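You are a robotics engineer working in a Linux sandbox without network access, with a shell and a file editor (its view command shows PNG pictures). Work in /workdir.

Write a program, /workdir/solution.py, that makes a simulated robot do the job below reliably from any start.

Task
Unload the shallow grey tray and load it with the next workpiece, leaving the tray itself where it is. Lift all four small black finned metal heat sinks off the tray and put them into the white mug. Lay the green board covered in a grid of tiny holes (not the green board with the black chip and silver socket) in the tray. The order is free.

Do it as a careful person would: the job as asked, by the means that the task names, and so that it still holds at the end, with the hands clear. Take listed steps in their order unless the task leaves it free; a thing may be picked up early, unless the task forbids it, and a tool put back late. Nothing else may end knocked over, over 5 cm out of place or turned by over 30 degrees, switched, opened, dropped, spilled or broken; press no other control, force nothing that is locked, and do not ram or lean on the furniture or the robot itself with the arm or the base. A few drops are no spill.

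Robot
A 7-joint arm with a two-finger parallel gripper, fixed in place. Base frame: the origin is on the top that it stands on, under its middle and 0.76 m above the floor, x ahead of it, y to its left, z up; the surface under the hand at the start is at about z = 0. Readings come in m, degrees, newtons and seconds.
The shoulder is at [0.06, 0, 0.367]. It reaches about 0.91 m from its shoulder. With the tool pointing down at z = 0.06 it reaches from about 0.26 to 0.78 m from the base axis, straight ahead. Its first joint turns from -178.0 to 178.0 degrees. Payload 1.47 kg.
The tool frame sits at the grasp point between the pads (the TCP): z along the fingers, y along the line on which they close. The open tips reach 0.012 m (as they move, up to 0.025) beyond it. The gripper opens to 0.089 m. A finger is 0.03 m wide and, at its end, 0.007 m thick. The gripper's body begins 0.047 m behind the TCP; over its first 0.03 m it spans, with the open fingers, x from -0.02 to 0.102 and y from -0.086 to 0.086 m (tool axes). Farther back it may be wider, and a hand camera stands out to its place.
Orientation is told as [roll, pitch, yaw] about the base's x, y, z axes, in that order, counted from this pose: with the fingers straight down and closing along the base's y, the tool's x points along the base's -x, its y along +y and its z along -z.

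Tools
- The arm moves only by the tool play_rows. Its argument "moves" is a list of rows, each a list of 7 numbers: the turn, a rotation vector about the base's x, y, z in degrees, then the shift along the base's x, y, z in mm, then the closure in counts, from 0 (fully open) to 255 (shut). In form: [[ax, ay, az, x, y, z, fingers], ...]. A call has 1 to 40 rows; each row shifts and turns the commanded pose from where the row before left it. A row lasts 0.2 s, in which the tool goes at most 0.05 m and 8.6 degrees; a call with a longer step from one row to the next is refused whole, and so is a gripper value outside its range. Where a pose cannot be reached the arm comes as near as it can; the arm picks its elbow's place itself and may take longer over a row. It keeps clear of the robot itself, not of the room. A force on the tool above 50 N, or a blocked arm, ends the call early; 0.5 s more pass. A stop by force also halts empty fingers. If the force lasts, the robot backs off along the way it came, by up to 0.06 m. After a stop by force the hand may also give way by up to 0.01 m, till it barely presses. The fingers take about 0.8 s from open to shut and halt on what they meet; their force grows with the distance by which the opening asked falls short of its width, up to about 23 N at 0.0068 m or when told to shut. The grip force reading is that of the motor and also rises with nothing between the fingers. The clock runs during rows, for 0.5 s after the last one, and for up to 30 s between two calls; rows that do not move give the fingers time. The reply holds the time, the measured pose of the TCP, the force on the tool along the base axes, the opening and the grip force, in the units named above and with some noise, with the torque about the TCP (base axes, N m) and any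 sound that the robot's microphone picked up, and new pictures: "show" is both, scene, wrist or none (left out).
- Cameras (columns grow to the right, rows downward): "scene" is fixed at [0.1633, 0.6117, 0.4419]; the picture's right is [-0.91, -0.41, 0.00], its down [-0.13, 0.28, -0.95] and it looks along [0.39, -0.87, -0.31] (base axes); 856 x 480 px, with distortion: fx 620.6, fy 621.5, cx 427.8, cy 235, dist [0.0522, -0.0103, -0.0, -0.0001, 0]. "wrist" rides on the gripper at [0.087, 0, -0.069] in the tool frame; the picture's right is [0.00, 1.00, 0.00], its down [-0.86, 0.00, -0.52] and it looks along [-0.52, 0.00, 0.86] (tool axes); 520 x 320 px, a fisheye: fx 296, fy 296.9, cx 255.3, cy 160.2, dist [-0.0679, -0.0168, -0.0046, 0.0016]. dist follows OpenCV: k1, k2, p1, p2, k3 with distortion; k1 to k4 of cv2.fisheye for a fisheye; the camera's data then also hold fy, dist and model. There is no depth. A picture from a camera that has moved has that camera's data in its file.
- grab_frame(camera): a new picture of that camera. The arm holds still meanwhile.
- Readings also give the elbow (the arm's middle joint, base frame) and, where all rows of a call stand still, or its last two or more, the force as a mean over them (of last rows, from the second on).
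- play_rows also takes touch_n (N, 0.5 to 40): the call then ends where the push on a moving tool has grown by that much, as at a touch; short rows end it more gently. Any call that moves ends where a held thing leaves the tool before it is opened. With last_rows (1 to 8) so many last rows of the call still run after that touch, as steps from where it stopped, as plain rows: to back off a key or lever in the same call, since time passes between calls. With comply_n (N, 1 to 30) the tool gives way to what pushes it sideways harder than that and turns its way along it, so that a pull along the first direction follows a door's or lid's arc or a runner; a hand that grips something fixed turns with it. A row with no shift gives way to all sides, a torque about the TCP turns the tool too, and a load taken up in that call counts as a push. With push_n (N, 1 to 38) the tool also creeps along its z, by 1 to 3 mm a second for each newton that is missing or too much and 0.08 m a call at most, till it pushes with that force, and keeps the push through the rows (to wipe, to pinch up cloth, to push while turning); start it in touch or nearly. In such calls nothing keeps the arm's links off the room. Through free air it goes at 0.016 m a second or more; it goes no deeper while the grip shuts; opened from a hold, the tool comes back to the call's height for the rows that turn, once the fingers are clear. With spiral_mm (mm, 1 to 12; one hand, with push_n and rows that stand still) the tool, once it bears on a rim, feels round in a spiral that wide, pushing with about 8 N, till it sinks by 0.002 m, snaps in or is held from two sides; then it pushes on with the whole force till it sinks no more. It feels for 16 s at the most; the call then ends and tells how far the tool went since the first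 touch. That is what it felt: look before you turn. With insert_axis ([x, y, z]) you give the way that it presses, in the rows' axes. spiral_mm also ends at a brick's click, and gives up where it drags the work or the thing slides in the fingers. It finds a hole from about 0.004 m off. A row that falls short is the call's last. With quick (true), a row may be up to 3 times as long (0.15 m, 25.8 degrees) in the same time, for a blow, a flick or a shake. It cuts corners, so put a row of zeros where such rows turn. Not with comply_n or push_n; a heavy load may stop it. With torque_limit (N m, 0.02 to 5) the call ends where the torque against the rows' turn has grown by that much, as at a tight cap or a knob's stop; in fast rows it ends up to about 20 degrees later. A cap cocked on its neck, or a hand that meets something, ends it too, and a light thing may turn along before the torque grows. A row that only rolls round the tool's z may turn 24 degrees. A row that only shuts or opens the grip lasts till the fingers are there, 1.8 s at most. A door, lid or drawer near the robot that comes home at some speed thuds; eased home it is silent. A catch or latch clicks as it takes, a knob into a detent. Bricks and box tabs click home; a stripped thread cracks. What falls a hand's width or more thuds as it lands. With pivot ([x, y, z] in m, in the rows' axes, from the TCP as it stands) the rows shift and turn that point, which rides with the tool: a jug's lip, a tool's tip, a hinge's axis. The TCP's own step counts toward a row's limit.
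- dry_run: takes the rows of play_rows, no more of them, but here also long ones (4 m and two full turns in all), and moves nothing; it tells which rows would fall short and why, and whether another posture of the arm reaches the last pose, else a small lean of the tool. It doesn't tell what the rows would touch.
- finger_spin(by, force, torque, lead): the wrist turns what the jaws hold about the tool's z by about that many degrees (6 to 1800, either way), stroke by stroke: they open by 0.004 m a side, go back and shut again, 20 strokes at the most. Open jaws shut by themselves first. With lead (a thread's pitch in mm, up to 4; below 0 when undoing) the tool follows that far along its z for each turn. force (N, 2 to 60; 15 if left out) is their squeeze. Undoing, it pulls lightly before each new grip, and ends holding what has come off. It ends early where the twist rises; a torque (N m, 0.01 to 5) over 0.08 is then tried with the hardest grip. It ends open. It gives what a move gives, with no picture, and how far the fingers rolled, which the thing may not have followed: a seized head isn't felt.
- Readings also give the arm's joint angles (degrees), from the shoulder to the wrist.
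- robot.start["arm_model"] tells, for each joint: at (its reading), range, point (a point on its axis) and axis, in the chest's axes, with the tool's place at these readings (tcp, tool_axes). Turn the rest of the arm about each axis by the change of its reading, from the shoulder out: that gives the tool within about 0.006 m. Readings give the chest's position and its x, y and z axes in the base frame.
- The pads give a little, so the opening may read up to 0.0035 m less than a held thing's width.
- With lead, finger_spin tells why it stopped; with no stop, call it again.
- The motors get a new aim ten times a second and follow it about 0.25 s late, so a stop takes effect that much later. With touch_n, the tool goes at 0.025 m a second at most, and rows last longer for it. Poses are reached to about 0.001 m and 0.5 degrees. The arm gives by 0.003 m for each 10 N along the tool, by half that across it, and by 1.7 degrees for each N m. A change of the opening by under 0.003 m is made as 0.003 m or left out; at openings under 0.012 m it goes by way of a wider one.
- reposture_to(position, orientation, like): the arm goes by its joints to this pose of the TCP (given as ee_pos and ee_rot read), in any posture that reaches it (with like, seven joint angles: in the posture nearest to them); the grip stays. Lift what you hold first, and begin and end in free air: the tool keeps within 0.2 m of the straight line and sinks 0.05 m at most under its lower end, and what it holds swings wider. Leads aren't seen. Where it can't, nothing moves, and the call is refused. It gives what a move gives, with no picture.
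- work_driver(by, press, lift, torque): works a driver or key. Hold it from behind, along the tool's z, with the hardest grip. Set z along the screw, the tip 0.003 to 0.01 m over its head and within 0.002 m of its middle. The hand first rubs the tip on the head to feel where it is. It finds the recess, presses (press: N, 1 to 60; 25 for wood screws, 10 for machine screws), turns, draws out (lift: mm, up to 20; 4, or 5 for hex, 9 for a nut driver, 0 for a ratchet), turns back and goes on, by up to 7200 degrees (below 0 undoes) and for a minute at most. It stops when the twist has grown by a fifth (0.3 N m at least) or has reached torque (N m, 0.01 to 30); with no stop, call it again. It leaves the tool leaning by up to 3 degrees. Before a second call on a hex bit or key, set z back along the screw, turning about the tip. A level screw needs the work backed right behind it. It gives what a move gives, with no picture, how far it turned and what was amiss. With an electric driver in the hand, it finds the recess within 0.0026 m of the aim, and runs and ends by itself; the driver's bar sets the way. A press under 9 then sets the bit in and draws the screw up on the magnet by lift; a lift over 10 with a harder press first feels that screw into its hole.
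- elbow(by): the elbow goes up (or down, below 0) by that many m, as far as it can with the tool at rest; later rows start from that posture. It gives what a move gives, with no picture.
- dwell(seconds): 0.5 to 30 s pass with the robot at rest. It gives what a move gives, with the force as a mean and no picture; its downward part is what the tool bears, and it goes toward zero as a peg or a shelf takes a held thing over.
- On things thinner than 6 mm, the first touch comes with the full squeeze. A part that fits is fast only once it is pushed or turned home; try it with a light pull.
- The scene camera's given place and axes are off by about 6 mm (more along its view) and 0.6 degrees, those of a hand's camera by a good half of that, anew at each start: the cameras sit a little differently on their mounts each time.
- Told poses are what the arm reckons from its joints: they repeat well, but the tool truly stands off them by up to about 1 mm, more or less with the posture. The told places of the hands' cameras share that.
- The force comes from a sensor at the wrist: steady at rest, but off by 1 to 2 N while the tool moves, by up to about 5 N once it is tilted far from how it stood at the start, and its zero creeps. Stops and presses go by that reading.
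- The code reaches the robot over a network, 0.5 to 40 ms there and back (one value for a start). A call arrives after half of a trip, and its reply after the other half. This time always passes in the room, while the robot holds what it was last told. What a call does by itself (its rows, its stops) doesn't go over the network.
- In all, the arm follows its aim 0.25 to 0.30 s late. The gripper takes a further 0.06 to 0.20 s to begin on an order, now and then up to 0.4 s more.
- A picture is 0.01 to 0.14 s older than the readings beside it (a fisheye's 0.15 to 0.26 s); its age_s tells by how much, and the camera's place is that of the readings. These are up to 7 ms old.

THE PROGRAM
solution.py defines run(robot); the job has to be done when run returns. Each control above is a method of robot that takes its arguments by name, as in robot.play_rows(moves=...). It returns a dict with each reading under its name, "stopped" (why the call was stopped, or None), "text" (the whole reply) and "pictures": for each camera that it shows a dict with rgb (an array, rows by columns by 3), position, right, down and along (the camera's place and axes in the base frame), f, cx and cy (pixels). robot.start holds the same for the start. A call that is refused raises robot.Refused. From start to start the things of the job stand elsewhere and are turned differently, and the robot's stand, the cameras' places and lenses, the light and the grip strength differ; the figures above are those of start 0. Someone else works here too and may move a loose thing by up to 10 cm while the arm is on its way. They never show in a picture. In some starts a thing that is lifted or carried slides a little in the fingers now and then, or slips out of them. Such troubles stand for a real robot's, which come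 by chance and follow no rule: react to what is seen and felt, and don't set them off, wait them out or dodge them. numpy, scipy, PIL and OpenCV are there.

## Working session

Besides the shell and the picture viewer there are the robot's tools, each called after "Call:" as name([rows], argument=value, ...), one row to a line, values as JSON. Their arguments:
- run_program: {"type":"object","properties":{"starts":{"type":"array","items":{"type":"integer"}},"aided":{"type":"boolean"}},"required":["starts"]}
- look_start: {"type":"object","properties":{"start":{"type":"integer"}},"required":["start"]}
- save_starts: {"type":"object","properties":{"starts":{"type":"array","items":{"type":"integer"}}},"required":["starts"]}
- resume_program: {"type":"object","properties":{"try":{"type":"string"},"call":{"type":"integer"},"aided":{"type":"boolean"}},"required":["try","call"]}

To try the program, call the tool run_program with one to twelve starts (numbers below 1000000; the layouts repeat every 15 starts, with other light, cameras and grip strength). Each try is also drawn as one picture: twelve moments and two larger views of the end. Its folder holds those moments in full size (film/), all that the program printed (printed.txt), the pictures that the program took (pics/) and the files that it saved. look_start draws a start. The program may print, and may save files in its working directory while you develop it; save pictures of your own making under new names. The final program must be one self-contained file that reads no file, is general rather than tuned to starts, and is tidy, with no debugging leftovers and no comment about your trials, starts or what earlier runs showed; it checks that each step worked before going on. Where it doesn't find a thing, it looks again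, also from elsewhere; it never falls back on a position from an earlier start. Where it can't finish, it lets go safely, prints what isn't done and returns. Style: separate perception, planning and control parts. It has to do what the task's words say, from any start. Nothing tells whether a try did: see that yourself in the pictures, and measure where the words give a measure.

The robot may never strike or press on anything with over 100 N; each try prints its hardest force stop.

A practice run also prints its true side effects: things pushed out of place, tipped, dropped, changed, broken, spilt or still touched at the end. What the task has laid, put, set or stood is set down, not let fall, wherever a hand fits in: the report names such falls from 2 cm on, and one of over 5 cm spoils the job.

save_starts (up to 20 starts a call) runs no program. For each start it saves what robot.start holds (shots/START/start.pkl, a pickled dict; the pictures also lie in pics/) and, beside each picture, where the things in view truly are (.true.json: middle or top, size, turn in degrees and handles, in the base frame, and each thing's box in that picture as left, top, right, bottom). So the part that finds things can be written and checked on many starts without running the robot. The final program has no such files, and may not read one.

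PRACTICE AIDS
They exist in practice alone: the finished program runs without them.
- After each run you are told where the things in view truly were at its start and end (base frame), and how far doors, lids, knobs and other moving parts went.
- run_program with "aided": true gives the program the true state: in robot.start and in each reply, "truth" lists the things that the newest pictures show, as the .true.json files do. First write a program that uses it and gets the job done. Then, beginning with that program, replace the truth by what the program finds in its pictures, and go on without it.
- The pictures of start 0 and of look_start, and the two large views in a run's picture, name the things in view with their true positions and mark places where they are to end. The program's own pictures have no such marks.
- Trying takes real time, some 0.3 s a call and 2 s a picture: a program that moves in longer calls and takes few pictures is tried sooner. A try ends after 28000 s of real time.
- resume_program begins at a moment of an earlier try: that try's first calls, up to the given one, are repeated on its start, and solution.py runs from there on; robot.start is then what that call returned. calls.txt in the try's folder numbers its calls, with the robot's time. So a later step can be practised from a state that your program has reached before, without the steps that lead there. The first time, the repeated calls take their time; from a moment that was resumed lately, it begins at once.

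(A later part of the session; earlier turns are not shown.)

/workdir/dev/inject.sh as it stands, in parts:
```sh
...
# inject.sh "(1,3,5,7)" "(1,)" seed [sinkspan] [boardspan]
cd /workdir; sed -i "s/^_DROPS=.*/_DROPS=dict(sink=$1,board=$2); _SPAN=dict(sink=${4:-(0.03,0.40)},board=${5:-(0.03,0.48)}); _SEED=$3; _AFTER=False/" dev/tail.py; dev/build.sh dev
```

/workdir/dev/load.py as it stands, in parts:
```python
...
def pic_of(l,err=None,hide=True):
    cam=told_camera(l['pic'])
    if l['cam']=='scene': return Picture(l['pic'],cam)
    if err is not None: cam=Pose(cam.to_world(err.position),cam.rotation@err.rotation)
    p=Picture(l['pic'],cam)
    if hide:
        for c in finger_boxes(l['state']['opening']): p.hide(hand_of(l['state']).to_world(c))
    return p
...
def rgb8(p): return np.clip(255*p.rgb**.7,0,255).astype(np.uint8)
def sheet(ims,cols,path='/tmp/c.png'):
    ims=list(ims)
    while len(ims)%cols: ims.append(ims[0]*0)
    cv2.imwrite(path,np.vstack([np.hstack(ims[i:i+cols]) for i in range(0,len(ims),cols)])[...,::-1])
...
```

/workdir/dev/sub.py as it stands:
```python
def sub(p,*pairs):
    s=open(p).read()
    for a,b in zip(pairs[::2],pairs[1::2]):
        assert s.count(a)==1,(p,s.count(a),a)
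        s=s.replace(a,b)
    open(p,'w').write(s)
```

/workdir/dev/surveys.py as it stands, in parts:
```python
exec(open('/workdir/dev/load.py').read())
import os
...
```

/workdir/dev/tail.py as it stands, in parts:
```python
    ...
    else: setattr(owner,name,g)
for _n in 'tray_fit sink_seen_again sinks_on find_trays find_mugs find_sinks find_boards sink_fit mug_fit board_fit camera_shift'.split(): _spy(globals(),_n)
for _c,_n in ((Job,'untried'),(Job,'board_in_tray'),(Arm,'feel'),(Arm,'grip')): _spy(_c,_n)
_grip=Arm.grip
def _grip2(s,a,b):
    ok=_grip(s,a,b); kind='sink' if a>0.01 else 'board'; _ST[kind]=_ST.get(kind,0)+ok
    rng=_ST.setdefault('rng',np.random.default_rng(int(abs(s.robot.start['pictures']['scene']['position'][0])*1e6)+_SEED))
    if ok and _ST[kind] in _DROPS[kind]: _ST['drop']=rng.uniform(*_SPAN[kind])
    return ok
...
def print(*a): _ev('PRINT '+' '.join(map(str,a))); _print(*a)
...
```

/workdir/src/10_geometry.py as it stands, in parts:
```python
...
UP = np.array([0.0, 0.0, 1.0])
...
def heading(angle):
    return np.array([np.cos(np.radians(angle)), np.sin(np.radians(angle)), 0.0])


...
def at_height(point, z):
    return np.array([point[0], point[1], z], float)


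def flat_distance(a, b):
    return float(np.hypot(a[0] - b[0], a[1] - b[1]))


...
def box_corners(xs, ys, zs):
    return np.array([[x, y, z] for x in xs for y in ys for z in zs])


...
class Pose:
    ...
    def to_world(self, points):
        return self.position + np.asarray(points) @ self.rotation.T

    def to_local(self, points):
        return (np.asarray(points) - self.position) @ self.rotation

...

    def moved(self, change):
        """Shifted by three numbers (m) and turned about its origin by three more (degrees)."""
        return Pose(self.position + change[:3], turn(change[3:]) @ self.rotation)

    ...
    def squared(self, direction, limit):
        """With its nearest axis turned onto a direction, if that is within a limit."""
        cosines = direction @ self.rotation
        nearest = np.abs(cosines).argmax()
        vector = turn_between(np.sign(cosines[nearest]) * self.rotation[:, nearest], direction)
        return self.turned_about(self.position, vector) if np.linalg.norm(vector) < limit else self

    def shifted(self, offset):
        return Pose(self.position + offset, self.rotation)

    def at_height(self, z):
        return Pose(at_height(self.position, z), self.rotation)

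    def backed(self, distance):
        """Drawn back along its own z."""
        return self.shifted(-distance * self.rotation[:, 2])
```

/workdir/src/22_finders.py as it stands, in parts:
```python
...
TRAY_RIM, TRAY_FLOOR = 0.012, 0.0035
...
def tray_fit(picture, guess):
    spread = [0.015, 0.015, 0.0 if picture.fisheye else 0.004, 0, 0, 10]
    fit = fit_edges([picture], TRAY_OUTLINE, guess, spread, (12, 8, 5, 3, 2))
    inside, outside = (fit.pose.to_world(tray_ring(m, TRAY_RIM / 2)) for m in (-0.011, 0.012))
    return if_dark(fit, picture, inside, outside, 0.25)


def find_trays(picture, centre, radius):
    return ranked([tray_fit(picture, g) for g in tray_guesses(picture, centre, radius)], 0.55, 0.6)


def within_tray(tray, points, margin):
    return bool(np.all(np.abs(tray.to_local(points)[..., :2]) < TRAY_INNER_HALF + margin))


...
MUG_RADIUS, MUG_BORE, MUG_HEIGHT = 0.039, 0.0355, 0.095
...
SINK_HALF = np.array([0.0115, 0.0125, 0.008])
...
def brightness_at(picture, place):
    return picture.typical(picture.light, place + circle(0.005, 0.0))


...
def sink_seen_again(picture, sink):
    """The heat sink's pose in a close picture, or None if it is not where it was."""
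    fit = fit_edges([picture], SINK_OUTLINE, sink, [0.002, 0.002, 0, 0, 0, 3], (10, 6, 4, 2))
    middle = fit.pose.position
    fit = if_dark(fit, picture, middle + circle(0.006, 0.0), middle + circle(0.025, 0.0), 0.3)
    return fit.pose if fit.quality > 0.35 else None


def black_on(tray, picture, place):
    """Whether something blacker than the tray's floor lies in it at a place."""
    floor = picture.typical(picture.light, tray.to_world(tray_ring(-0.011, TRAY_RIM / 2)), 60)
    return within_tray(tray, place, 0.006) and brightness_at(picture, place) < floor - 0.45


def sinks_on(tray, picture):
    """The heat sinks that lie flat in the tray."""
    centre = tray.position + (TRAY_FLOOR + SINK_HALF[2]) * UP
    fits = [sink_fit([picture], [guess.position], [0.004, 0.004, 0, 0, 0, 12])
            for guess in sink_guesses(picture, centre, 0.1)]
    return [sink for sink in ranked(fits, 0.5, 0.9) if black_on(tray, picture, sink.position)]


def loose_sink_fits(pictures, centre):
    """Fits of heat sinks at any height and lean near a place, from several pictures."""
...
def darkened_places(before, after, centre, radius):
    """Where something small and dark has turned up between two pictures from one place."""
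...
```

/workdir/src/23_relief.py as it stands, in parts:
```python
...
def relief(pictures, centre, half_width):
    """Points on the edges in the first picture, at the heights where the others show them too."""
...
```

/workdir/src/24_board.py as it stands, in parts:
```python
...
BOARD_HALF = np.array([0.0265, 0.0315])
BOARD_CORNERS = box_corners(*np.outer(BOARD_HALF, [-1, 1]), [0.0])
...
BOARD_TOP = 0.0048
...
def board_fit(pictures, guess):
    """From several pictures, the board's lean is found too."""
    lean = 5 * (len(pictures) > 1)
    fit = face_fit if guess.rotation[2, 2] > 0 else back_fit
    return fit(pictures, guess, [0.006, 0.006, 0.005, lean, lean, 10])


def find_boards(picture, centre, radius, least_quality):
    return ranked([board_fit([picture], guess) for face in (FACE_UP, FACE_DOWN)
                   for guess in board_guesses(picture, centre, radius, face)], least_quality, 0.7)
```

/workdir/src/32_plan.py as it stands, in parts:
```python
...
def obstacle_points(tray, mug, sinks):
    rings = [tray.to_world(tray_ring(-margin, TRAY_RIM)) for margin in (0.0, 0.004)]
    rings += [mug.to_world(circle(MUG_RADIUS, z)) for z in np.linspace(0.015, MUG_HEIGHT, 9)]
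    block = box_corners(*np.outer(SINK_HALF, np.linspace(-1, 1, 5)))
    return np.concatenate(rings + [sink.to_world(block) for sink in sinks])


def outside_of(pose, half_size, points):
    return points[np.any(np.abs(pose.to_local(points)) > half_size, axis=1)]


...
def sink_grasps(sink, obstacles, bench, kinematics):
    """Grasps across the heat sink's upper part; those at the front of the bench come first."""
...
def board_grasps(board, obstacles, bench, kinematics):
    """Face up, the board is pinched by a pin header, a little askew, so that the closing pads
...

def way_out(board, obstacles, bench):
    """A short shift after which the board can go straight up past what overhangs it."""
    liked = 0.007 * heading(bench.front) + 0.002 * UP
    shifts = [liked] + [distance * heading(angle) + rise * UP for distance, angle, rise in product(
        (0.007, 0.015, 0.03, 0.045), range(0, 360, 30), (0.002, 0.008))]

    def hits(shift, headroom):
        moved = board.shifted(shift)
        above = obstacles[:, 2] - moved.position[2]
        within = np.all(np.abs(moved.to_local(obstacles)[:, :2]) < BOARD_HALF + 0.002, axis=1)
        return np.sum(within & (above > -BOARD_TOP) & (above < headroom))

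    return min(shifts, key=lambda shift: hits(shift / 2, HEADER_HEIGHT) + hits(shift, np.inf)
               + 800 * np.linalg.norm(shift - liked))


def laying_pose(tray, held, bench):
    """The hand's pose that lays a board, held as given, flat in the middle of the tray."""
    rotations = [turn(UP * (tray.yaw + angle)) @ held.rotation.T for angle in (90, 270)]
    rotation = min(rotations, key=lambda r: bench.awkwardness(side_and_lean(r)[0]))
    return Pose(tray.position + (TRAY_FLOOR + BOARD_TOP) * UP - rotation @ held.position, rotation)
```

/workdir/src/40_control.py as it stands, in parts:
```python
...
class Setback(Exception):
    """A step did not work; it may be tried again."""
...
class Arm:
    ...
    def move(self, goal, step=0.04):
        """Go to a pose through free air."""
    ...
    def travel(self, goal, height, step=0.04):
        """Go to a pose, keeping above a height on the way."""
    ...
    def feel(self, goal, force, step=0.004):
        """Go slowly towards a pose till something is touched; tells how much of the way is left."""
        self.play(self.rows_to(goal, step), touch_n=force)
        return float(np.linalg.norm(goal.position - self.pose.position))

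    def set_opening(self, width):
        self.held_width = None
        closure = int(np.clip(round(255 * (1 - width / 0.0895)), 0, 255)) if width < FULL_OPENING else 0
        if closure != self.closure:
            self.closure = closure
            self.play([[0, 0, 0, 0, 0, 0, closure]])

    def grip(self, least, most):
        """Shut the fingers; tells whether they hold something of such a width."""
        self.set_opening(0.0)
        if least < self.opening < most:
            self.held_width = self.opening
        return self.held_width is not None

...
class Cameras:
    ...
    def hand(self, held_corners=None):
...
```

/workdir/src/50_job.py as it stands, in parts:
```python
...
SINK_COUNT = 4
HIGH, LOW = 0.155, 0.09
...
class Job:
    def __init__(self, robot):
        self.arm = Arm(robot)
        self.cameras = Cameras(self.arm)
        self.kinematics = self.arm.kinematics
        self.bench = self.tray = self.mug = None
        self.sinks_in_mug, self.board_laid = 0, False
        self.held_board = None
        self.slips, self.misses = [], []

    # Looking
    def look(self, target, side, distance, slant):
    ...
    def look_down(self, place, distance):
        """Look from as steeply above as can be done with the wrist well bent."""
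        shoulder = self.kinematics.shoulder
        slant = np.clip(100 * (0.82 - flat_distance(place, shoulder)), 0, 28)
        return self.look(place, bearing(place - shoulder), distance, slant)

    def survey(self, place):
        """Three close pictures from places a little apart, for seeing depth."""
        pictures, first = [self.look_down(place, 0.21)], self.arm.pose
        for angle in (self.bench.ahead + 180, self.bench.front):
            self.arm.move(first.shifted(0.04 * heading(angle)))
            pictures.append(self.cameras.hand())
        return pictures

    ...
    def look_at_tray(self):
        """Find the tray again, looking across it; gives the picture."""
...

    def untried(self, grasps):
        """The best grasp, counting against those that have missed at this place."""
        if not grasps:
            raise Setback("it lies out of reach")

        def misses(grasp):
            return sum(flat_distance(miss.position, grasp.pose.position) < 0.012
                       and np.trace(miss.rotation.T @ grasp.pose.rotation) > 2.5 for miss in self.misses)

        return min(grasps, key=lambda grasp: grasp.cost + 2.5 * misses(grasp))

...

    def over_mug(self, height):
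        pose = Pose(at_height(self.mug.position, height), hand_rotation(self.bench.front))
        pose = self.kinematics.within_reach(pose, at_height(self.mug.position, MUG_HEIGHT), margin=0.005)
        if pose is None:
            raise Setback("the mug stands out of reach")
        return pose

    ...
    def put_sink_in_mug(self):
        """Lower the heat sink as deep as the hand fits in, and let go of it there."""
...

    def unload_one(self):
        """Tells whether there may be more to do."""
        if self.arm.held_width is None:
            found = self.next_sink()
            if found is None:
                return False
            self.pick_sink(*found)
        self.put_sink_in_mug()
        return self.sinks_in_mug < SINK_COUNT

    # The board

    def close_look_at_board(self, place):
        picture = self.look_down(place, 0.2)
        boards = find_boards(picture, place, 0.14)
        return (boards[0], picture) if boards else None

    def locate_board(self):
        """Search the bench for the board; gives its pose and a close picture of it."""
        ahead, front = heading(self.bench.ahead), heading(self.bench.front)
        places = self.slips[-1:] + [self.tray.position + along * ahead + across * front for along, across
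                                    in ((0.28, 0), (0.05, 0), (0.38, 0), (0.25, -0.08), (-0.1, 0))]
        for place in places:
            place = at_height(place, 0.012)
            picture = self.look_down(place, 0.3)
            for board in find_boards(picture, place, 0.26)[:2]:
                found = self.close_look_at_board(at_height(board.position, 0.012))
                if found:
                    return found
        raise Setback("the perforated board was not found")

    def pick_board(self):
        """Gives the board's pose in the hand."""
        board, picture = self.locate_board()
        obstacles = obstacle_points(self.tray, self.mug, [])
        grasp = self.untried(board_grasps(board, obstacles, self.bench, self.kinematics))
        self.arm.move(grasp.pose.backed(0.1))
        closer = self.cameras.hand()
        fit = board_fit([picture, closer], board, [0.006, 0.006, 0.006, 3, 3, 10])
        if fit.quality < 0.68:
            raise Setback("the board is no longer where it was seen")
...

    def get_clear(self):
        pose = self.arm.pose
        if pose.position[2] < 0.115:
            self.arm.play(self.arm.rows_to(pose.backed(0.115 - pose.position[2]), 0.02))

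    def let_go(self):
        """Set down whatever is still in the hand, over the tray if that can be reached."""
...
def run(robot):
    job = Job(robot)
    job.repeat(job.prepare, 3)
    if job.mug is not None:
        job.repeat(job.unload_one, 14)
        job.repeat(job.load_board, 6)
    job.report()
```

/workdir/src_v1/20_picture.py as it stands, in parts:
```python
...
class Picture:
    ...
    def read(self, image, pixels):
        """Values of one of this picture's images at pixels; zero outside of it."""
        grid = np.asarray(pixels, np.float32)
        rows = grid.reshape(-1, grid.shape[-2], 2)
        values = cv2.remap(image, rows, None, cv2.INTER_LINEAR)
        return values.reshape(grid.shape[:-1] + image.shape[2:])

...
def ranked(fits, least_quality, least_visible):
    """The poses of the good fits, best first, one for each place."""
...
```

```bash
cd /workdir && python - <<'E'
exec(open('dev/sub.py').read())
s=open('src/32_plan.py').read()
s=s[:s.index('def way_out')]+'''def way_out(board, obstacles, bench):
    """A short shift after which the board can go straight up past what overhangs it."""
    slides = [distance * heading(bench.front + angle)
              for distance, angle in product((0.007, 0.015, 0.03, 0.045), range(0, 360, 30))]
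    above = obstacles[:, 2] - board.position[2]

    def hits(slide, headroom):
        within = np.abs(board.shifted(slide).to_local(obstacles)[:, :2]) < BOARD_HALF + 0.002
        return np.sum(np.all(within, axis=1) & (above > 0.003) & (above < headroom))

    return 0.004 * UP + min(slides, key=lambda slide: hits(slide / 2, 0.013) + hits(slide, np.inf)
                            + 1000 * np.linalg.norm(slide - slides[0]))


'''+s[s.index('def laying_pose'):]
open('src/32_plan.py','w').write(s)

s=open('src/50_job.py').read()
a=s.index('    def untried'); b=s.index('    def over_mug'); c=s.index('    def unload_one')
s=s[:a]+'''    # Grasping

    def untried(self, grasps):
        """The best grasp, counting against those that have missed at this place."""
        def cost(grasp):
            return grasp.cost + 2.5 * sum(
                flat_distance(miss.position, grasp.pose.position) < 0.012
                and np.trace(miss.rotation.T @ grasp.pose.rotation) > 2.5 for miss in self.misses)

        best = min(grasps, key=cost, default=None)
        if best is None:
            raise Setback("it lies out of reach")
        return best

    def give_up(self, grasp, reason):
        self.misses.append(grasp.pose)
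        self.arm.set_opening(grasp.opening)
        self.arm.move(grasp.pose.backed(0.1), 0.02)
        raise Setback(reason)

    def approach(self, grasp):
        """Come down along the fingers to just short of the grasp."""
        self.arm.travel(grasp.pose.backed(0.1), HIGH)
        self.arm.set_opening(grasp.opening)
        if self.arm.feel(grasp.pose.backed(0.03), 4.0, 0.005) > 0.005:
            self.give_up(grasp, "something is in the hand's way")

    def take(self, grasp):
        if self.arm.feel(grasp.pose, 3.0, 0.003) > 0.008 or not self.arm.grip(*grasp.widths):
            self.give_up(grasp, "the grasp missed")
        self.held = grasp.held

    # The heat sinks

    def search_sinks(self, picture, in_tray):
        """Search closely for heat sinks that may have fallen anywhere; gives them and the clutter
        round them. One counts if its place in the tray's picture is black within the tray or
        has grown darker, or else if it fits very well."""
        def is_sink(fit):
            place = fit.pose.position
            darker = brightness_at(self.first_picture, place) - brightness_at(picture, place)
            return darker > 0.6 or black_on(self.tray, picture, place) or fit.quality > 0.88

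        places = darkened_places(self.first_picture, picture, at_height(self.tray.position, 0.015), 0.3)
        places += [sink.position for sink in in_tray] + self.slips[-1:] + [self.tray.position]
        for place, side in product(places, (self.bench.front, self.bench.ahead)):
            place = at_height(place, 0.015)
            pictures = self.survey(self.look(place, side, 0.22, 22))
            fits = [fit for fit in loose_sink_fits(pictures, place) if is_sink(fit)
                    and flat_distance(fit.pose.position, self.mug.position) > MUG_RADIUS]
            sinks = [sink.squared(UP, 14) for sink in ranked(fits, 0.55, 0.6)]
            if sinks:
                return sinks, relief(pictures, place, 0.12)
        return [], None

    def pick_sink(self, sinks, clutter):
        """Take whichever heat sink is easiest to get at."""
        grasps = []
        for sink in sinks:
            obstacles = np.r_[obstacle_points(self.tray, self.mug, [s for s in sinks if s is not sink]),
                              outside_of(sink, SINK_HALF + 0.004, clutter)]
            grasps += sink_grasps(sink, obstacles, self.bench, self.kinematics)
        grasp = self.untried(grasps)
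        self.approach(grasp)
        sink = grasp.held.placed_in(grasp.pose)
        seen = sink_seen_again(self.cameras.hand(), sink)
        if seen is None:
            self.give_up(grasp, "the heat sink is no longer where it was seen")
        closing = grasp.pose.rotation[:, 1]
        offset = (seen.position - sink.position) @ closing * closing
        self.take(replace(grasp, pose=grasp.pose.shifted(offset)))
        self.arm.move(self.arm.pose.backed(0.04), 0.008)

'''+s[b:c]+'''    def unload_one(self):
        """Tells whether there may be more to do."""
        if self.arm.held_width is None:
            picture = self.look_at_tray()
            self.first_picture = self.first_picture or picture
            sinks, clutter = sinks_on(self.tray, picture), np.empty((0, 3))
            self.tray_empty = not sinks
            if len(sinks) < SINK_COUNT - self.sinks_in_mug or (sinks and self.setbacks > 1):
                sinks, clutter = self.search_sinks(picture, sinks)
            if not sinks:
                return False
            self.pick_sink(sinks, clutter)
        self.put_sink_in_mug()
        return True

    # The board

    def locate_board(self):
        """Search the bench for the board; gives its pose and close pictures of it."""
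        ahead, front = heading(self.bench.ahead), heading(self.bench.front)
        places = self.slips[-1:] + [self.tray.position + along * ahead + across * front for along, across
                                    in ((0.28, 0), (0.05, 0), (0.38, 0), (0.25, -0.08), (-0.1, 0))]
        for place in places:
            place = at_height(place, 0.012)
            spots = [b.position for b in find_boards(self.look_down(place, 0.3), place, 0.26, 0.62)[:2]]
            for spot in spots or [place]:
                spot = at_height(spot, 0.012)
                pictures = self.survey(self.look_down(spot, 0.21))
                boards = ranked([board_fit(pictures, board) for picture in pictures
                                 for board in find_boards(picture, spot, 0.12, 0.5)[:2]], 0.68, 0.6)
                if boards:
                    return boards[0], pictures
        raise Setback("the perforated board was not found")

    def pick_board(self):
        board, pictures = self.locate_board()
        clutter = outside_of(board, np.r_[BOARD_HALF + 0.006, 0.012], relief(pictures, board.position, 0.1))
        obstacles = np.r_[obstacle_points(self.tray, self.mug, []), clutter]
        grasp = self.untried(board_grasps(board.squared(UP, 8), obstacles, self.bench, self.kinematics))
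        self.arm.move(grasp.pose.backed(0.1))
        fit = board_fit([pictures[0], self.cameras.hand()], board)
        if fit.quality < 0.6:
            self.give_up(grasp, "the board is no longer where it was seen")
        board = fit.pose.squared(UP, 8)
        grasp = self.untried(board_grasps(board, obstacles, self.bench, self.kinematics))
        self.approach(grasp)
        self.take(grasp)
        self.arm.move(self.arm.pose.shifted(way_out(board, obstacles, self.bench)), 0.004)
        self.arm.move(self.arm.pose.at_height(LOW), 0.012)

    def lay_board(self):
        corners = self.held.to_world(box_corners(*np.outer(BOARD_HALF + 0.004, [-1, 1]), [-0.01, 0.01]))
        pose = laying_pose(self.tray, self.held, self.bench)
        for aside, height in ((0.0, LOW), (0.0, HIGH), (0.1, HIGH), (-0.1, HIGH)):
            self.arm.travel(pose.shifted(aside * heading(self.bench.ahead)).at_height(height), LOW, 0.025)
            picture = self.cameras.hand(corners)
            trays = (ranked([tray_fit(picture, self.tray)], 0.55, 0.3)
                     or find_trays(picture, self.tray.position, 0.12))
            if trays:
                self.tray = trays[0]
                break
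        else:
            raise Setback("the tray was not found again")
        pose = laying_pose(self.tray, self.held, self.bench)
        self.arm.travel(pose.shifted(0.025 * UP), LOW, 0.02)
        self.arm.feel(pose.shifted(-0.008 * UP), 2.0, 0.002)
        self.arm.set_opening(self.arm.opening + 0.0095)
        self.arm.move(self.arm.pose.backed(0.1), 0.02)

    def load_board(self):
        """Tells whether there may be more to do."""
        if self.arm.held_width is None:
            self.pick_board()
        self.lay_board()
        picture = self.look_at_tray()
        boards = find_boards(picture, self.tray.position + (TRAY_FLOOR + BOARD_TOP) * UP, 0.08, 0.4)
        self.board_laid = bool(boards) and within_tray(self.tray, boards[0].to_world(BOARD_CORNERS), 0.003)
        return not self.board_laid

    # Keeping at it

    def repeat(self, step, tries):
        """Run a step till it has no more to do, going on after setbacks."""
        self.slips, self.misses, self.setbacks = [], [], 0
        for _ in range(tries):
            try:
                if not step():
                    break
                self.setbacks = 0
            except (Setback, self.arm.robot.Refused) as setback:
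                print(f"Setback: {setback}.")
                self.setbacks += 1
                if isinstance(setback, Slipped):
                    self.slips.append(self.arm.pose.position)
                self.get_clear()
        self.let_go()

'''+s[s.index('    def get_clear'):]
open('src/50_job.py','w').write(s)
sub('src/50_job.py','''        self.sinks_in_mug, self.board_laid = 0, False
        self.held_board = None
        self.slips, self.misses = [], []
''','''        self.first_picture = self.held = None
        self.sinks_in_mug, self.tray_empty, self.board_laid = 0, False, False
        self.slips, self.misses, self.setbacks = [], [], 0
''','''    def survey(self, place):
        """Three close pictures from places a little apart, for seeing depth."""
        pictures, first = [self.look_down(place, 0.21)], self.arm.pose
''','''    def survey(self, picture):
        """The picture just taken and two more from places a little apart, for seeing depth."""
        pictures, first = [picture], self.arm.pose
''','''        job.repeat(job.unload_one, 14)
        job.repeat(job.load_board, 6)''','''        job.repeat(job.unload_one, 18)
    if job.tray_empty:
        job.repeat(job.load_board, 8)''')
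sub('src/10_geometry.py','''    def moved(self, change):''','''    def placed_in(self, frame):
        return Pose(frame.to_world(self.position), frame.rotation @ self.rotation)

    def moved(self, change):''')
sub('dev/tail.py',"'tray_fit sink_seen_again sinks_on find_trays find_mugs find_sinks find_boards sink_fit mug_fit board_fit camera_shift'","'tray_fit sink_seen_again sinks_on find_trays find_mugs darkened_places loose_sink_fits find_boards mug_fit board_fit camera_shift way_out'",
"(Job,'board_in_tray'),","(Job,'search_sinks'),(Job,'locate_board'),","kind='sink' if a>0.01 else 'board'","kind='sink' if 0.01<a<0.04 else 'board'")
E
sed -n '/def report/,$p' src/50_job.py; dev/inject.sh "(1,4)" "(1,2)" 7 "(0.07,0.40)" "(0.04,0.46)"
```

```text
    def report(self):
        if self.sinks_in_mug < SINK_COUNT:
            print(f"Not done: only {self.sinks_in_mug} of {SINK_COUNT} heat sinks are known to be in the mug.")
        if not self.board_laid:
            print("Not done: the perforated board is not in the tray.")


def run(robot):
    job = Job(robot)
    job.repeat(job.prepare, 3)
    if job.mug is not None:
        job.repeat(job.unload_one, 18)
    if job.tray_empty:
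        job.repeat(job.load_board, 8)
    job.report()
1491 solution.py
```

Call:
run_program(starts=[0,1,2,3,4,5], aided=true)

```text
start 0: the program ran to its end; ended at 483 s after 448 calls; force stops 0; side effects: cell tray was pushed out of place; picture: runs/014_start0/film.png
truly, at the start (base frame, m): heat sink middle [0.43, 0.043, 0.012], turned 180.0 degrees; mug middle [0.546, -0.269, 0.048], turned -30.0 degrees; heat sink middle [0.43, 0.008, 0.012], turned 180.0 degrees; heat sink middle [0.43, -0.028, 0.012], turned 180.0 degrees; heat sink middle [0.438, -0.069, 0.012], turned 176.0 degrees; perforated prototyping board middle [0.797, -0.02, 0.013], turned -171.0 degrees; grey battery tray top [0.43, -0.01, 0.003], turned -90.0 degrees; micro servo bag middle [0.687, -0.103, 0.032], turned -91.0 degrees; jumper wire bag middle [0.656, -0.098, 0.023], turned -173.0 degrees; usb lead bag middle [0.662, -0.127, 0.027], turned -173.0 degrees; blue case latch middle [0.635, 0.051, 0.036], turned to 24.0 degrees (shut 0.0, open 168.0); clear parts case middle [0.633, -0.014, 0.019], turned -173.0 degrees; parts case lid middle [0.656, -0.13, 0.015], turned to 191.4 degrees (shut 0.0, open 194.0); light sensor bag middle [0.7, -0.035, 0.004], turned 6.0 degrees; temperature sensor bag middle [0.701, -0.008, 0.006], turned 32.0 degrees; tilt sensor bag middle [0.659, -0.004, 0.004], turned 86.0 degrees
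truly, at the end (base frame, m): mug middle [0.546, -0.269, 0.048], turned -30.0 degrees; heat sink middle [0.43, -0.01, 0.012], turned -92.0 degrees; perforated prototyping board middle [0.797, -0.02, 0.013], turned -171.0 degrees; grey battery tray top [0.37, -0.015, 0.003], turned -2.0 degrees; grey battery tray middle [0.37, -0.015, 0.006], turned -2.0 degrees; battery holder bag middle [0.535, -0.124, 0.008], turned 9.0 degrees; white mini breadboard middle [0.593, -0.042, 0.006], turned -177.0 degrees; buzzer bag middle [0.606, 0.011, 0.006], turned -87.0 degrees; blue case latch middle [0.635, 0.051, 0.036], turned to 24.0 degrees (shut 0.0, open 168.0); clear parts case middle [0.633, -0.014, 0.019], turned -173.0 degrees; tilt sensor bag middle [0.659, -0.004, 0.004], turned 86.0 degrees; jumper wire bag middle [0.656, -0.098, 0.023], turned -173.0 degrees; push button bag middle [0.682, 0.018, 0.006], turned -51.0 degrees; usb lead bag middle [0.662, -0.127, 0.027], turned -173.0 degrees; parts case lid middle [0.656, -0.13, 0.015], turned to 191.4 degrees (shut 0.0, open 194.0); 220 ohm resistor bag middle [0.606, -0.2, 0.02], turned -131.0 degrees
truly, parts that move: blue case latch turns from 0 (shut) to 168 (open) degrees: 24 at the start, 24 to 24 on the way, 24 at the end; parts case lid turns from 0 (shut) to 194 (open) degrees: 191.4 at the start, 191.4 to 191.4 on the way, 191.4 at the end; enter key slides from 0 (shut) to 2 (open) mm: -0 at the start, -0 to -0 on the way, -0 at the end
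Setback: it slipped out of the fingers.
Setback: the grasp missed.
Setback: it slipped out of the fingers.
Setback: the hand did not get into the mug.
Setback: the hand did not get into the mug.
Setback: the hand did not get into the mug.
Setback: the hand did not get into the mug.
Setback: the hand did not get into the mug.
Setback: the hand did not get into the mug.
Setback: the hand did not get into the mug.
Setback: the hand did not get into the mug.
Setback: the hand did not get into the mug.
Setback: the hand did not get into the mug.
Setback: the hand did not get into the mug.
Setback: the hand did not get into the mug.
Not done: only 3 of 4 heat sinks are known to be in the mug.
Not done: the perforated board is not in the tray.

start 1: the program ran to its end; ended at 410 s after 282 calls; force stops 0; side effects: none; picture: runs/014_start1/film.png
truly, at the start (base frame, m): heat sink middle [0.309, 0.37, 0.012], turned -135.0 degrees; mug middle [0.611, 0.231, 0.048], turned 15.0 degrees; heat sink middle [0.334, 0.345, 0.012], turned -135.0 degrees; heat sink middle [0.359, 0.32, 0.012], turned -135.0 degrees; heat sink middle [0.384, 0.295, 0.012], turned -135.0 degrees; perforated prototyping board middle [0.613, 0.585, 0.013], turned -126.0 degrees; grey battery tray top [0.346, 0.332, 0.003], turned -45.0 degrees; blue case latch middle [0.448, 0.52, 0.036], turned to 24.0 degrees (shut 0.0, open 168.0); grey battery tray middle [0.346, 0.332, 0.006], turned -45.0 degrees; buzzer bag middle [0.456, 0.472, 0.006], turned -42.0 degrees
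truly, at the end (base frame, m): mug middle [0.61, 0.233, 0.048], turned 11.0 degrees; heat sink middle [0.589, 0.236, 0.066], turned 85.0 degrees; perforated prototyping board middle [0.346, 0.337, 0.011], turned -136.0 degrees; grey battery tray top [0.347, 0.332, 0.003], turned -45.0 degrees; grey battery tray middle [0.347, 0.332, 0.006], turned -45.0 degrees; battery holder bag middle [0.497, 0.32, 0.008], turned 58.0 degrees; white mini breadboard middle [0.484, 0.425, 0.006], turned -131.0 degrees; buzzer bag middle [0.456, 0.472, 0.006], turned -42.0 degrees; blue case latch middle [0.448, 0.52, 0.036], turned to 24.0 degrees (shut 0.0, open 168.0); clear parts case middle [0.493, 0.473, 0.019], turned -128.0 degrees; tilt sensor bag middle [0.504, 0.499, 0.004], turned 131.0 degrees; jumper wire bag middle [0.568, 0.43, 0.023], turned -128.0 degrees; push button bag middle [0.504, 0.53, 0.006], turned -6.0 degrees; usb lead bag middle [0.593, 0.414, 0.027], turned -128.0 degrees; parts case lid middle [0.592, 0.408, 0.015], turned to 191.4 degrees (shut 0.0, open 194.0); micro servo bag middle [0.594, 0.448, 0.032], turned -46.0 degrees
truly, parts that move: blue case latch turns from 0 (shut) to 168 (open) degrees: 24 at the start, 24 to 24 on the way, 24 at the end; parts case lid turns from 0 (shut) to 194 (open) degrees: 191.4 at the start, 191.4 to 191.4 on the way, 191.4 at the end; brown box flap turns from 0 (shut) to 150 (open) degrees: -0 at the start, -0 to -0 on the way, -0 at the end
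Setback: it slipped out of the fingers.
Setback: it slipped out of the fingers.
Setback: the grasp missed.
Setback: it slipped out of the fingers.
Setback: it slipped out of the fingers.

start 2: the program ran to its end; ended at 1041 s after 794 calls; force stops 0; side effects: none; picture: runs/014_start2/film.png
truly, at the start (base frame, m): heat sink middle [0.53, 0.043, 0.012], turned -180.0 degrees; mug middle [0.646, -0.269, 0.048], turned -30.0 degrees; heat sink middle [0.53, 0.008, 0.012], turned -180.0 degrees; heat sink middle [0.53, -0.028, 0.012], turned -180.0 degrees; heat sink middle [0.53, -0.063, 0.012], turned -180.0 degrees; perforated prototyping board middle [0.897, -0.02, 0.013], turned -171.0 degrees; grey battery tray top [0.53, -0.01, 0.003], turned -90.0 degrees; blue case latch middle [0.735, 0.051, 0.036], turned to 24.0 degrees (shut 0.0, open 168.0); white mini breadboard middle [0.693, -0.042, 0.006], turned -177.0 degrees; jumper wire bag middle [0.756, -0.098, 0.023], turned -173.0 degrees; clear parts case middle [0.733, -0.014, 0.019], turned -173.0 degrees; micro servo bag middle [0.787, -0.103, 0.032], turned -91.0 degrees; buzzer bag middle [0.706, 0.011, 0.006], turned -87.0 degrees; usb lead bag middle [0.762, -0.127, 0.027], turned -173.0 degrees; battery holder bag middle [0.626, -0.125, 0.008], turned 13.0 degrees; parts case lid middle [0.756, -0.13, 0.015], turned to 191.4 degrees (shut 0.0, open 194.0)
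truly, at the end (base frame, m): mug middle [0.646, -0.269, 0.048], turned -30.0 degrees; perforated prototyping board middle [0.684, 0.004, 0.033], turned 62.0 degrees; grey battery tray top [0.53, -0.01, 0.003], turned -90.0 degrees; grey battery tray middle [0.53, -0.01, 0.006], turned -90.0 degrees; battery holder bag middle [0.625, -0.123, 0.008], turned 12.0 degrees; white mini breadboard middle [0.693, -0.043, 0.006], turned -177.0 degrees; buzzer bag middle [0.712, 0.012, 0.006], turned -86.0 degrees; black laptop middle [0.401, -0.242, 0.011], turned -134.0 degrees; blue case latch middle [0.735, 0.051, 0.036], turned to 24.0 degrees (shut 0.0, open 168.0); clear parts case middle [0.733, -0.014, 0.019], turned -173.0 degrees; enter key middle [0.28, -0.247, 0.022], slid to -0.0 (shut 0.0, open 0.002); tilt sensor bag middle [0.761, -0.004, 0.004], turned 87.0 degrees; jumper wire bag middle [0.756, -0.098, 0.023], turned -173.0 degrees; push button bag middle [0.782, 0.018, 0.006], turned -50.0 degrees; 220 ohm resistor bag middle [0.706, -0.2, 0.02], turned -131.0 degrees; usb lead bag middle [0.762, -0.127, 0.027], turned -173.0 degrees
truly, parts that move: blue case latch turns from 0 (shut) to 168 (open) degrees: 24 at the start, 24 to 24 on the way, 24 at the end; parts case lid turns from 0 (shut) to 194 (open) degrees: 191.4 at the start, 191.4 to 191.4 on the way, 191.4 at the end; brown box flap turns from 0 (shut) to 150 (open) degrees: -0 at the start, -0 to -0 on the way, -0 at the end; enter key slides from 0 (shut) to 2 (open) mm: -0 at the start, -0 to -0 on the way, -0 at the end
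Setback: it slipped out of the fingers.
Setback: it slipped out of the fingers.
Setback: it slipped out of the fingers.
Setback: the perforated board was not found.
Setback: the perforated board was not found.
Setback: the perforated board was not found.
Setback: the perforated board was not found.
Setback: the perforated board was not found.
Setback: the perforated board was not found.
Setback: the perforated board was not found.
Not done: only 3 of 4 heat sinks are known to be in the mug.
Not done: the perforated board is not in the tray.

start 3: the program ran to its end; ended at 733 s after 530 calls; force stops 0; side effects: none; picture: runs/014_start3/film.png
truly, at the start (base frame, m): heat sink middle [0.309, 0.37, 0.012], turned -135.0 degrees; mug middle [0.611, 0.231, 0.048], turned 15.0 degrees; heat sink middle [0.334, 0.345, 0.012], turned -135.0 degrees; heat sink middle [0.359, 0.32, 0.012], turned -135.0 degrees; heat sink middle [0.384, 0.295, 0.012], turned -135.0 degrees; perforated prototyping board middle [0.613, 0.585, 0.013], turned -126.0 degrees; grey battery tray top [0.346, 0.332, 0.003], turned -45.0 degrees; grey battery tray middle [0.346, 0.332, 0.006], turned -45.0 degrees
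truly, at the end (base frame, m): mug middle [0.611, 0.231, 0.048], turned 15.0 degrees; perforated prototyping board middle [0.34, 0.332, 0.014], turned 0.0 degrees; grey battery tray top [0.344, 0.326, 0.003], turned -46.0 degrees; grey battery tray middle [0.344, 0.326, 0.006], turned -46.0 degrees; battery holder bag middle [0.5, 0.322, 0.008], turned 53.0 degrees; buzzer bag middle [0.443, 0.462, 0.006], turned -45.0 degrees; white mini breadboard middle [0.48, 0.43, 0.006], turned -131.0 degrees; black laptop middle [0.419, 0.077, 0.011], turned -89.0 degrees; blue case latch middle [0.446, 0.52, 0.036], turned to 24.0 degrees (shut 0.0, open 168.0); clear parts case middle [0.491, 0.473, 0.019], turned -128.0 degrees; tilt sensor bag middle [0.499, 0.499, 0.004], turned 138.0 degrees; push button bag middle [0.488, 0.525, 0.006], turned -25.0 degrees; enter key middle [0.337, -0.012, 0.022], slid to -0.0 (shut 0.0, open 0.002); jumper wire bag middle [0.567, 0.431, 0.023], turned -128.0 degrees; 220 ohm resistor bag middle [0.605, 0.322, 0.02], turned -86.0 degrees; usb lead bag middle [0.592, 0.415, 0.026], turned -127.0 degrees
truly, parts that move: blue case latch turns from 0 (shut) to 168 (open) degrees: 24 at the start, 24 to 24 on the way, 24 at the end; parts case lid turns from 0 (shut) to 194 (open) degrees: 191.4 at the start, 191.4 to 191.4 on the way, 191.4 at the end; enter key slides from 0 (shut) to 2 (open) mm: -0 at the start, -0 to -0 on the way, -0 at the end; laptop lid turns from 0 (shut) to 125 (open) degrees: 106 at the start, 106 to 106 on the way, 106 at the end; laptop power button slides from 0 (shut) to 2 (open) mm: -0 at the start, -0 to -0 on the way, -0 at the end; brown box flap turns from 0 (shut) to 150 (open) degrees: -0 at the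 start, -0 to -0 on the way, -0 at the end
Setback: it slipped out of the fingers.
Setback: it slipped out of the fingers.
Setback: the grasp missed.
Setback: it slipped out of the fingers.
Setback: it slipped out of the fingers.
Setback: the grasp missed.
Setback: it slipped out of the fingers.
Setback: the perforated board was not found.
Setback: the perforated board was not found.
Not done: the perforated board is not in the tray.

start 4: the program ran to its end; ended at 834 s after 626 calls; force stops 0; side effects: none; picture: runs/014_start4/film.png
truly, at the start (base frame, m): heat sink middle [0.53, 0.043, 0.012], turned 180.0 degrees; mug middle [0.645, -0.269, 0.048], turned -30.0 degrees; heat sink middle [0.53, 0.008, 0.012], turned 180.0 degrees; heat sink middle [0.53, -0.028, 0.012], turned 180.0 degrees; heat sink middle [0.53, -0.063, 0.012], turned 180.0 degrees; perforated prototyping board middle [0.897, -0.021, 0.013], turned -172.0 degrees; grey battery tray top [0.53, -0.01, 0.003], turned -90.0 degrees; enter key middle [0.279, -0.247, 0.022], slid to -0.0 (shut 0.0, open 0.002); laptop lid middle [0.393, -0.397, 0.138], turned to 106.0 degrees (shut 0.0, open 125.0); laptop power button middle [0.264, -0.33, 0.022], slid to -0.0 (shut 0.0, open 0.002); transistor bag middle [0.15, -0.207, 0.005]; black laptop middle [0.401, -0.242, 0.011], turned -134.0 degrees; torch middle [0.3, -0.32, 0.58], turned -170.0 degrees; laptop charger mains plug middle [0.17, -0.453, 0.1], turned 180.0 degrees; board power switch middle [0.057, -0.241, 0.022], slid to 0.0 (shut 0.0, open 0.012); red usb stick middle [0.184, -0.366, 0.004], turned -165.0 degrees
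truly, at the end (base frame, m): mug middle [0.645, -0.269, 0.048], turned -30.0 degrees; perforated prototyping board middle [0.85, -0.015, 0.028], turned -154.0 degrees; grey battery tray top [0.514, -0.006, 0.003], turned -96.0 degrees; blue case latch middle [0.735, 0.05, 0.036], turned to 24.0 degrees (shut 0.0, open 168.0); push button bag middle [0.782, 0.018, 0.006], turned -51.0 degrees; temperature sensor bag middle [0.801, -0.009, 0.006], turned 32.0 degrees; green controller board middle [0.854, 0.045, 0.006], turned -180.0 degrees; tilt sensor bag middle [0.759, -0.004, 0.004], turned 86.0 degrees; light sensor bag middle [0.8, -0.036, 0.004], turned 6.0 degrees; clear parts case middle [0.733, -0.014, 0.019], turned -173.0 degrees; lilac locker card middle [0.882, -0.034, 0.0], turned 91.0 degrees; pink foam pad middle [0.905, -0.018, 0.004], turned -175.0 degrees; buzzer bag middle [0.706, 0.01, 0.006], turned -87.0 degrees; micro servo bag middle [0.787, -0.103, 0.032], turned -91.0 degrees; jumper wire bag middle [0.756, -0.098, 0.023], turned -173.0 degrees; white mini breadboard middle [0.693, -0.043, 0.006], turned -177.0 degrees
truly, parts that move: enter key slides from 0 (shut) to 2 (open) mm: -0 at the start, -0 to -0 on the way, -0 at the end; laptop lid turns from 0 (shut) to 125 (open) degrees: 106 at the start, 106 to 106 on the way, 106 at the end; laptop power button slides from 0 (shut) to 2 (open) mm: -0 at the start, -0 to -0 on the way, -0 at the end; board power switch slides from 0 (shut) to 12 (open) mm: 0 at the start, 0 to 0 on the way, 0 at the end; blue case latch turns from 0 (shut) to 168 (open) degrees: 24 at the start, 24 to 24 on the way, 24 at the end; parts case lid turns from 0 (shut) to 194 (open) degrees: 191.4 at the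 start, 191.4 to 191.4 on the way, 191.4 at the end; brown box flap turns from 0 (shut) to 150 (open) degrees: -0 at the start, -0 to -0 on the way, -0 at the end
Setback: it slipped out of the fingers.
Setback: the grasp missed.
Setback: it slipped out of the fingers.
Setback: it slipped out of the fingers.
Setback: it lies out of reach.
Setback: the perforated board was not found.
Setback: it lies out of reach.
Setback: it lies out of reach.
Setback: it lies out of reach.
Setback: it lies out of reach.
Setback: it lies out of reach.
Not done: the perforated board is not in the tray.

start 5: the program ran to its end; ended at 421 s after 291 calls; force stops 0; side effects: none; picture: runs/014_start5/film.png
truly, at the start (base frame, m): heat sink middle [0.309, 0.37, 0.012], turned -135.0 degrees; mug middle [0.611, 0.231, 0.048], turned 15.0 degrees; heat sink middle [0.334, 0.345, 0.012], turned -135.0 degrees; heat sink middle [0.359, 0.32, 0.012], turned -135.0 degrees; heat sink middle [0.384, 0.295, 0.012], turned -135.0 degrees; perforated prototyping board middle [0.613, 0.585, 0.013], turned -126.0 degrees; grey battery tray top [0.346, 0.332, 0.003], turned -45.0 degrees; grey battery tray middle [0.346, 0.332, 0.006], turned -45.0 degrees
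truly, at the end (base frame, m): heat sink middle [0.589, 0.231, 0.063], turned 139.0 degrees; mug middle [0.611, 0.231, 0.048], turned 15.0 degrees; perforated prototyping board middle [0.351, 0.336, 0.011], turned -135.0 degrees; grey battery tray top [0.35, 0.337, 0.003], turned -45.0 degrees; grey battery tray middle [0.35, 0.337, 0.006], turned -45.0 degrees; battery holder bag middle [0.496, 0.319, 0.008], turned 58.0 degrees; white mini breadboard middle [0.484, 0.425, 0.006], turned -131.0 degrees; buzzer bag middle [0.455, 0.472, 0.006], turned -42.0 degrees; blue case latch middle [0.447, 0.521, 0.036], turned to 24.0 degrees (shut 0.0, open 168.0); clear parts case middle [0.492, 0.473, 0.019], turned -128.0 degrees; tilt sensor bag middle [0.503, 0.499, 0.004], turned 131.0 degrees; jumper wire bag middle [0.568, 0.43, 0.023], turned -128.0 degrees; push button bag middle [0.503, 0.531, 0.006], turned -6.0 degrees; usb lead bag middle [0.593, 0.413, 0.026], turned -128.0 degrees; parts case lid middle [0.591, 0.408, 0.015], turned to 191.4 degrees (shut 0.0, open 194.0); micro servo bag middle [0.594, 0.448, 0.031], turned -46.0 degrees
truly, parts that move: blue case latch turns from 0 (shut) to 168 (open) degrees: 24 at the start, 24 to 24 on the way, 24 at the end; parts case lid turns from 0 (shut) to 194 (open) degrees: 191.4 at the start, 191.4 to 191.4 on the way, 191.4 at the end; brown box flap turns from 0 (shut) to 150 (open) degrees: -0 at the start, -0 to -0 on the way, -0 at the end
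Setback: it slipped out of the fingers.
Setback: it slipped out of the fingers.
Setback: it slipped out of the fingers.
Setback: it slipped out of the fingers.
```

```bash
cd /workdir && cat > dev/ev.py <<'E'
"""python dev/ev.py 014_start0 from to : compact events"""
import sys,re
ev=open(f'/workdir/runs/{sys.argv[1]}/events.txt').read().splitlines(); a,b=int(sys.argv[2]),int(sys.argv[3])
for e in ev:
    m=re.match(r'\[(\d+) t\d+ p(-?\d+)\] (.*)',e)
    if m and a<=int(m[2])<=b and not re.match('find_trays|find_mugs|loose_sink|find_boards|board_fit' if len(sys.argv)<5 else 'xxx',m[3]): print(m[1],'p'+m[2],re.sub(r'play_rows |elbow.*|0\.(?=\d{4})|; the commanded.*? at','',m[3])[:150])
E
cat > dev/show.py <<'E'
"""python dev/show.py 014_start0:3,4 014_start1:5 [cols]"""
exec(open('/workdir/dev/load.py').read())
ims=[]
for a in sys.argv[1:]:
    name,idx=a.split(':'); L=pickle.load(open(f'/workdir/runs/{name}/log.pkl','rb'))
    for i in map(int,idx.split(',')):
        l=L[i]; im=cv2.resize(rgb8(pic_of(l)),(442,272)); cv2.putText(im,f"{name} {i} {l['tag']}",(4,14),0,.45,(255,0,255),1); ims.append(im)
sheet(ims,3)
E
for s in 0 2 3 4; do echo == $s; grep "PRINT\|INJ" runs/014_start$s/events.txt | cut -c1-90 | head -9; done; python dev/ev.py 014_start0 22 38
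```

```text
== 0
[26 t42 p6] play_rows INJECTED the held thing left the tool at [ 0.479 -0.121  0.155] o=0.
[26 t42 p6] PRINT Setback: it slipped out of the fingers.
[64 t99 p13] PRINT Setback: the grasp missed.
[119 t174 p23] play_rows INJECTED the held thing left the tool at [ 0.457 -0.043  0.155] o
[119 t174 p23] PRINT Setback: it slipped out of the fingers.
[179 t255 p35] PRINT Setback: the hand did not get into the mug.
[203 t275 p41] PRINT Setback: the hand did not get into the mug.
[227 t295 p47] PRINT Setback: the hand did not get into the mug.
[251 t315 p53] PRINT Setback: the hand did not get into the mug.
== 2
[26 t41 p6] play_rows INJECTED the held thing left the tool at [ 0.629 -0.212  0.155] o=0.
[26 t41 p6] PRINT Setback: it slipped out of the fingers.
[99 t150 p20] play_rows INJECTED the held thing left the tool at [ 0.629 -0.259  0.154] o=
[99 t150 p20] PRINT Setback: it slipped out of the fingers.
[205 t286 p45] play_rows INJECTED the held thing left the tool at [ 0.6   -0.009  0.09 ] o
[205 t286 p45] PRINT Setback: it slipped out of the fingers.
[292 t394 p69] PRINT Setback: the perforated board was not found.
[376 t505 p93] PRINT Setback: the perforated board was not found.
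[459 t611 p117] PRINT Setback: the perforated board was not found.
== 3
[26 t38 p6] play_rows INJECTED the held thing left the tool at [0.36  0.344 0.155] o=0.0 e
[26 t38 p6] PRINT Setback: it slipped out of the fingers.
[87 t133 p16] play_rows INJECTED the held thing left the tool at [0.385 0.346 0.155] o=0.0
[87 t133 p16] PRINT Setback: it slipped out of the fingers.
[146 t211 p28] PRINT Setback: the grasp missed.
[211 t308 p41] play_rows INJECTED the held thing left the tool at [0.504 0.48  0.09 ] o=0.
[211 t308 p41] PRINT Setback: it slipped out of the fingers.
[237 t349 p46] play_rows INJECTED the held thing left the tool at [0.356 0.339 0.09 ] o=0.
[237 t349 p46] PRINT Setback: it slipped out of the fingers.
== 4
[26 t40 p6] play_rows INJECTED the held thing left the tool at [ 0.579 -0.093  0.155] o=0.
[26 t40 p6] PRINT Setback: it slipped out of the fingers.
[86 t133 p16] PRINT Setback: the grasp missed.
[114 t174 p21] play_rows INJECTED the held thing left the tool at [ 0.576 -0.165  0.155] o
[114 t174 p21] PRINT Setback: it slipped out of the fingers.
[209 t309 p41] play_rows INJECTED the held thing left the tool at [0.738 0.002 0.091] o=0.
[209 t309 p41] PRINT Setback: it slipped out of the fingers.
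[264 t374 p57] PRINT Setback: it lies out of reach.
[356 t493 p84] PRINT Setback: the perforated board was not found.
108 p22 sinks_on -> [P(4390,-0690,0115 y-4 t0) P(4298,0375,0115 y2 t0)]
108 p22 untried -> G(P(4298,0375,0316 y92 t0) o0.037 c-1.08)
112 p22 feel -> 0006
114 p23 sink_seen_again -> P(4290,0385,0115 y2 t0)
115 p23 feel -> 0014
116 p23 grip -> True o=0228
119 p23 INJECTED the held thing left the tool at [ 0.457 -0.043  0.155] o=0.0 
119 p23 PRINT Setback: it slipped out of the fingers.
123 p24 sinks_on -> [P(4398,0004,0115 y10 t0) P(4386,-0695,0115 y-4 t0)]
123 p24 untried -> G(P(4398,0004,0320 y100 t0) o0.031 c-0.62)
126 p24 feel -> 0015
128 p25 sink_seen_again -> P(4391,0016,0115 y10 t0)
129 p25 feel -> 0012
130 p25 grip -> True o=0231
137 p26 feel -> 0007
139 p27 mug_fit -> F(P(5306,-2588,0000 y0 t0) q0.85 v0.49)
145 p28 sinks_on -> [P(4386,-0693,0115 y-4 t0)]
145 p28 untried -> G(P(4386,-0693,0314 y-4 t0) o0.039 c-0.11)
149 p28 feel -> 0003
151 p29 sink_seen_again -> P(4378,-0687,0115 y-3 t0)
152 p29 feel -> 0003
153 p29 grip -> True o=0276
160 p30 stopped in row 6: the force on the tool changed by as much as was aske at [ 0.532 -0.258  0.126] o=0276 
160 p30 feel -> 0517
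162 p31 mug_fit -> F(P(5307,-2583,0000 y0 t0) q0.77 v0.78)
168 p32 stopped in row 6: the force on the tool changed by as much as was aske at [ 0.531 -0.257  0.126] o=0276 
168 p32 feel -> 0515
170 p33 mug_fit -> F(P(5305,-2580,0000 y0 t0) q0.74 v0.78)
176 p34 stopped in row 6: the force on the tool changed by as much as was aske at [ 0.53  -0.258  0.125] o=0276 
176 p34 feel -> 0514
178 p35 mug_fit -> F(P(5307,-2580,0000 y0 t0) q0.75 v0.79)
179 p35 PRINT Setback: the hand did not get into the mug.
184 p36 stopped in row 6: the force on the tool changed by as much as was aske at [ 0.531 -0.258  0.126] o=0276 
184 p36 feel -> 0516
186 p37 mug_fit -> F(P(5309,-2583,0000 y0 t0) q0.76 v0.79)
192 p38 stopped in row 6: the force on the tool changed by as much as was aske at [ 0.531 -0.258  0.126] o=0276 
192 p38 feel -> 0516
```

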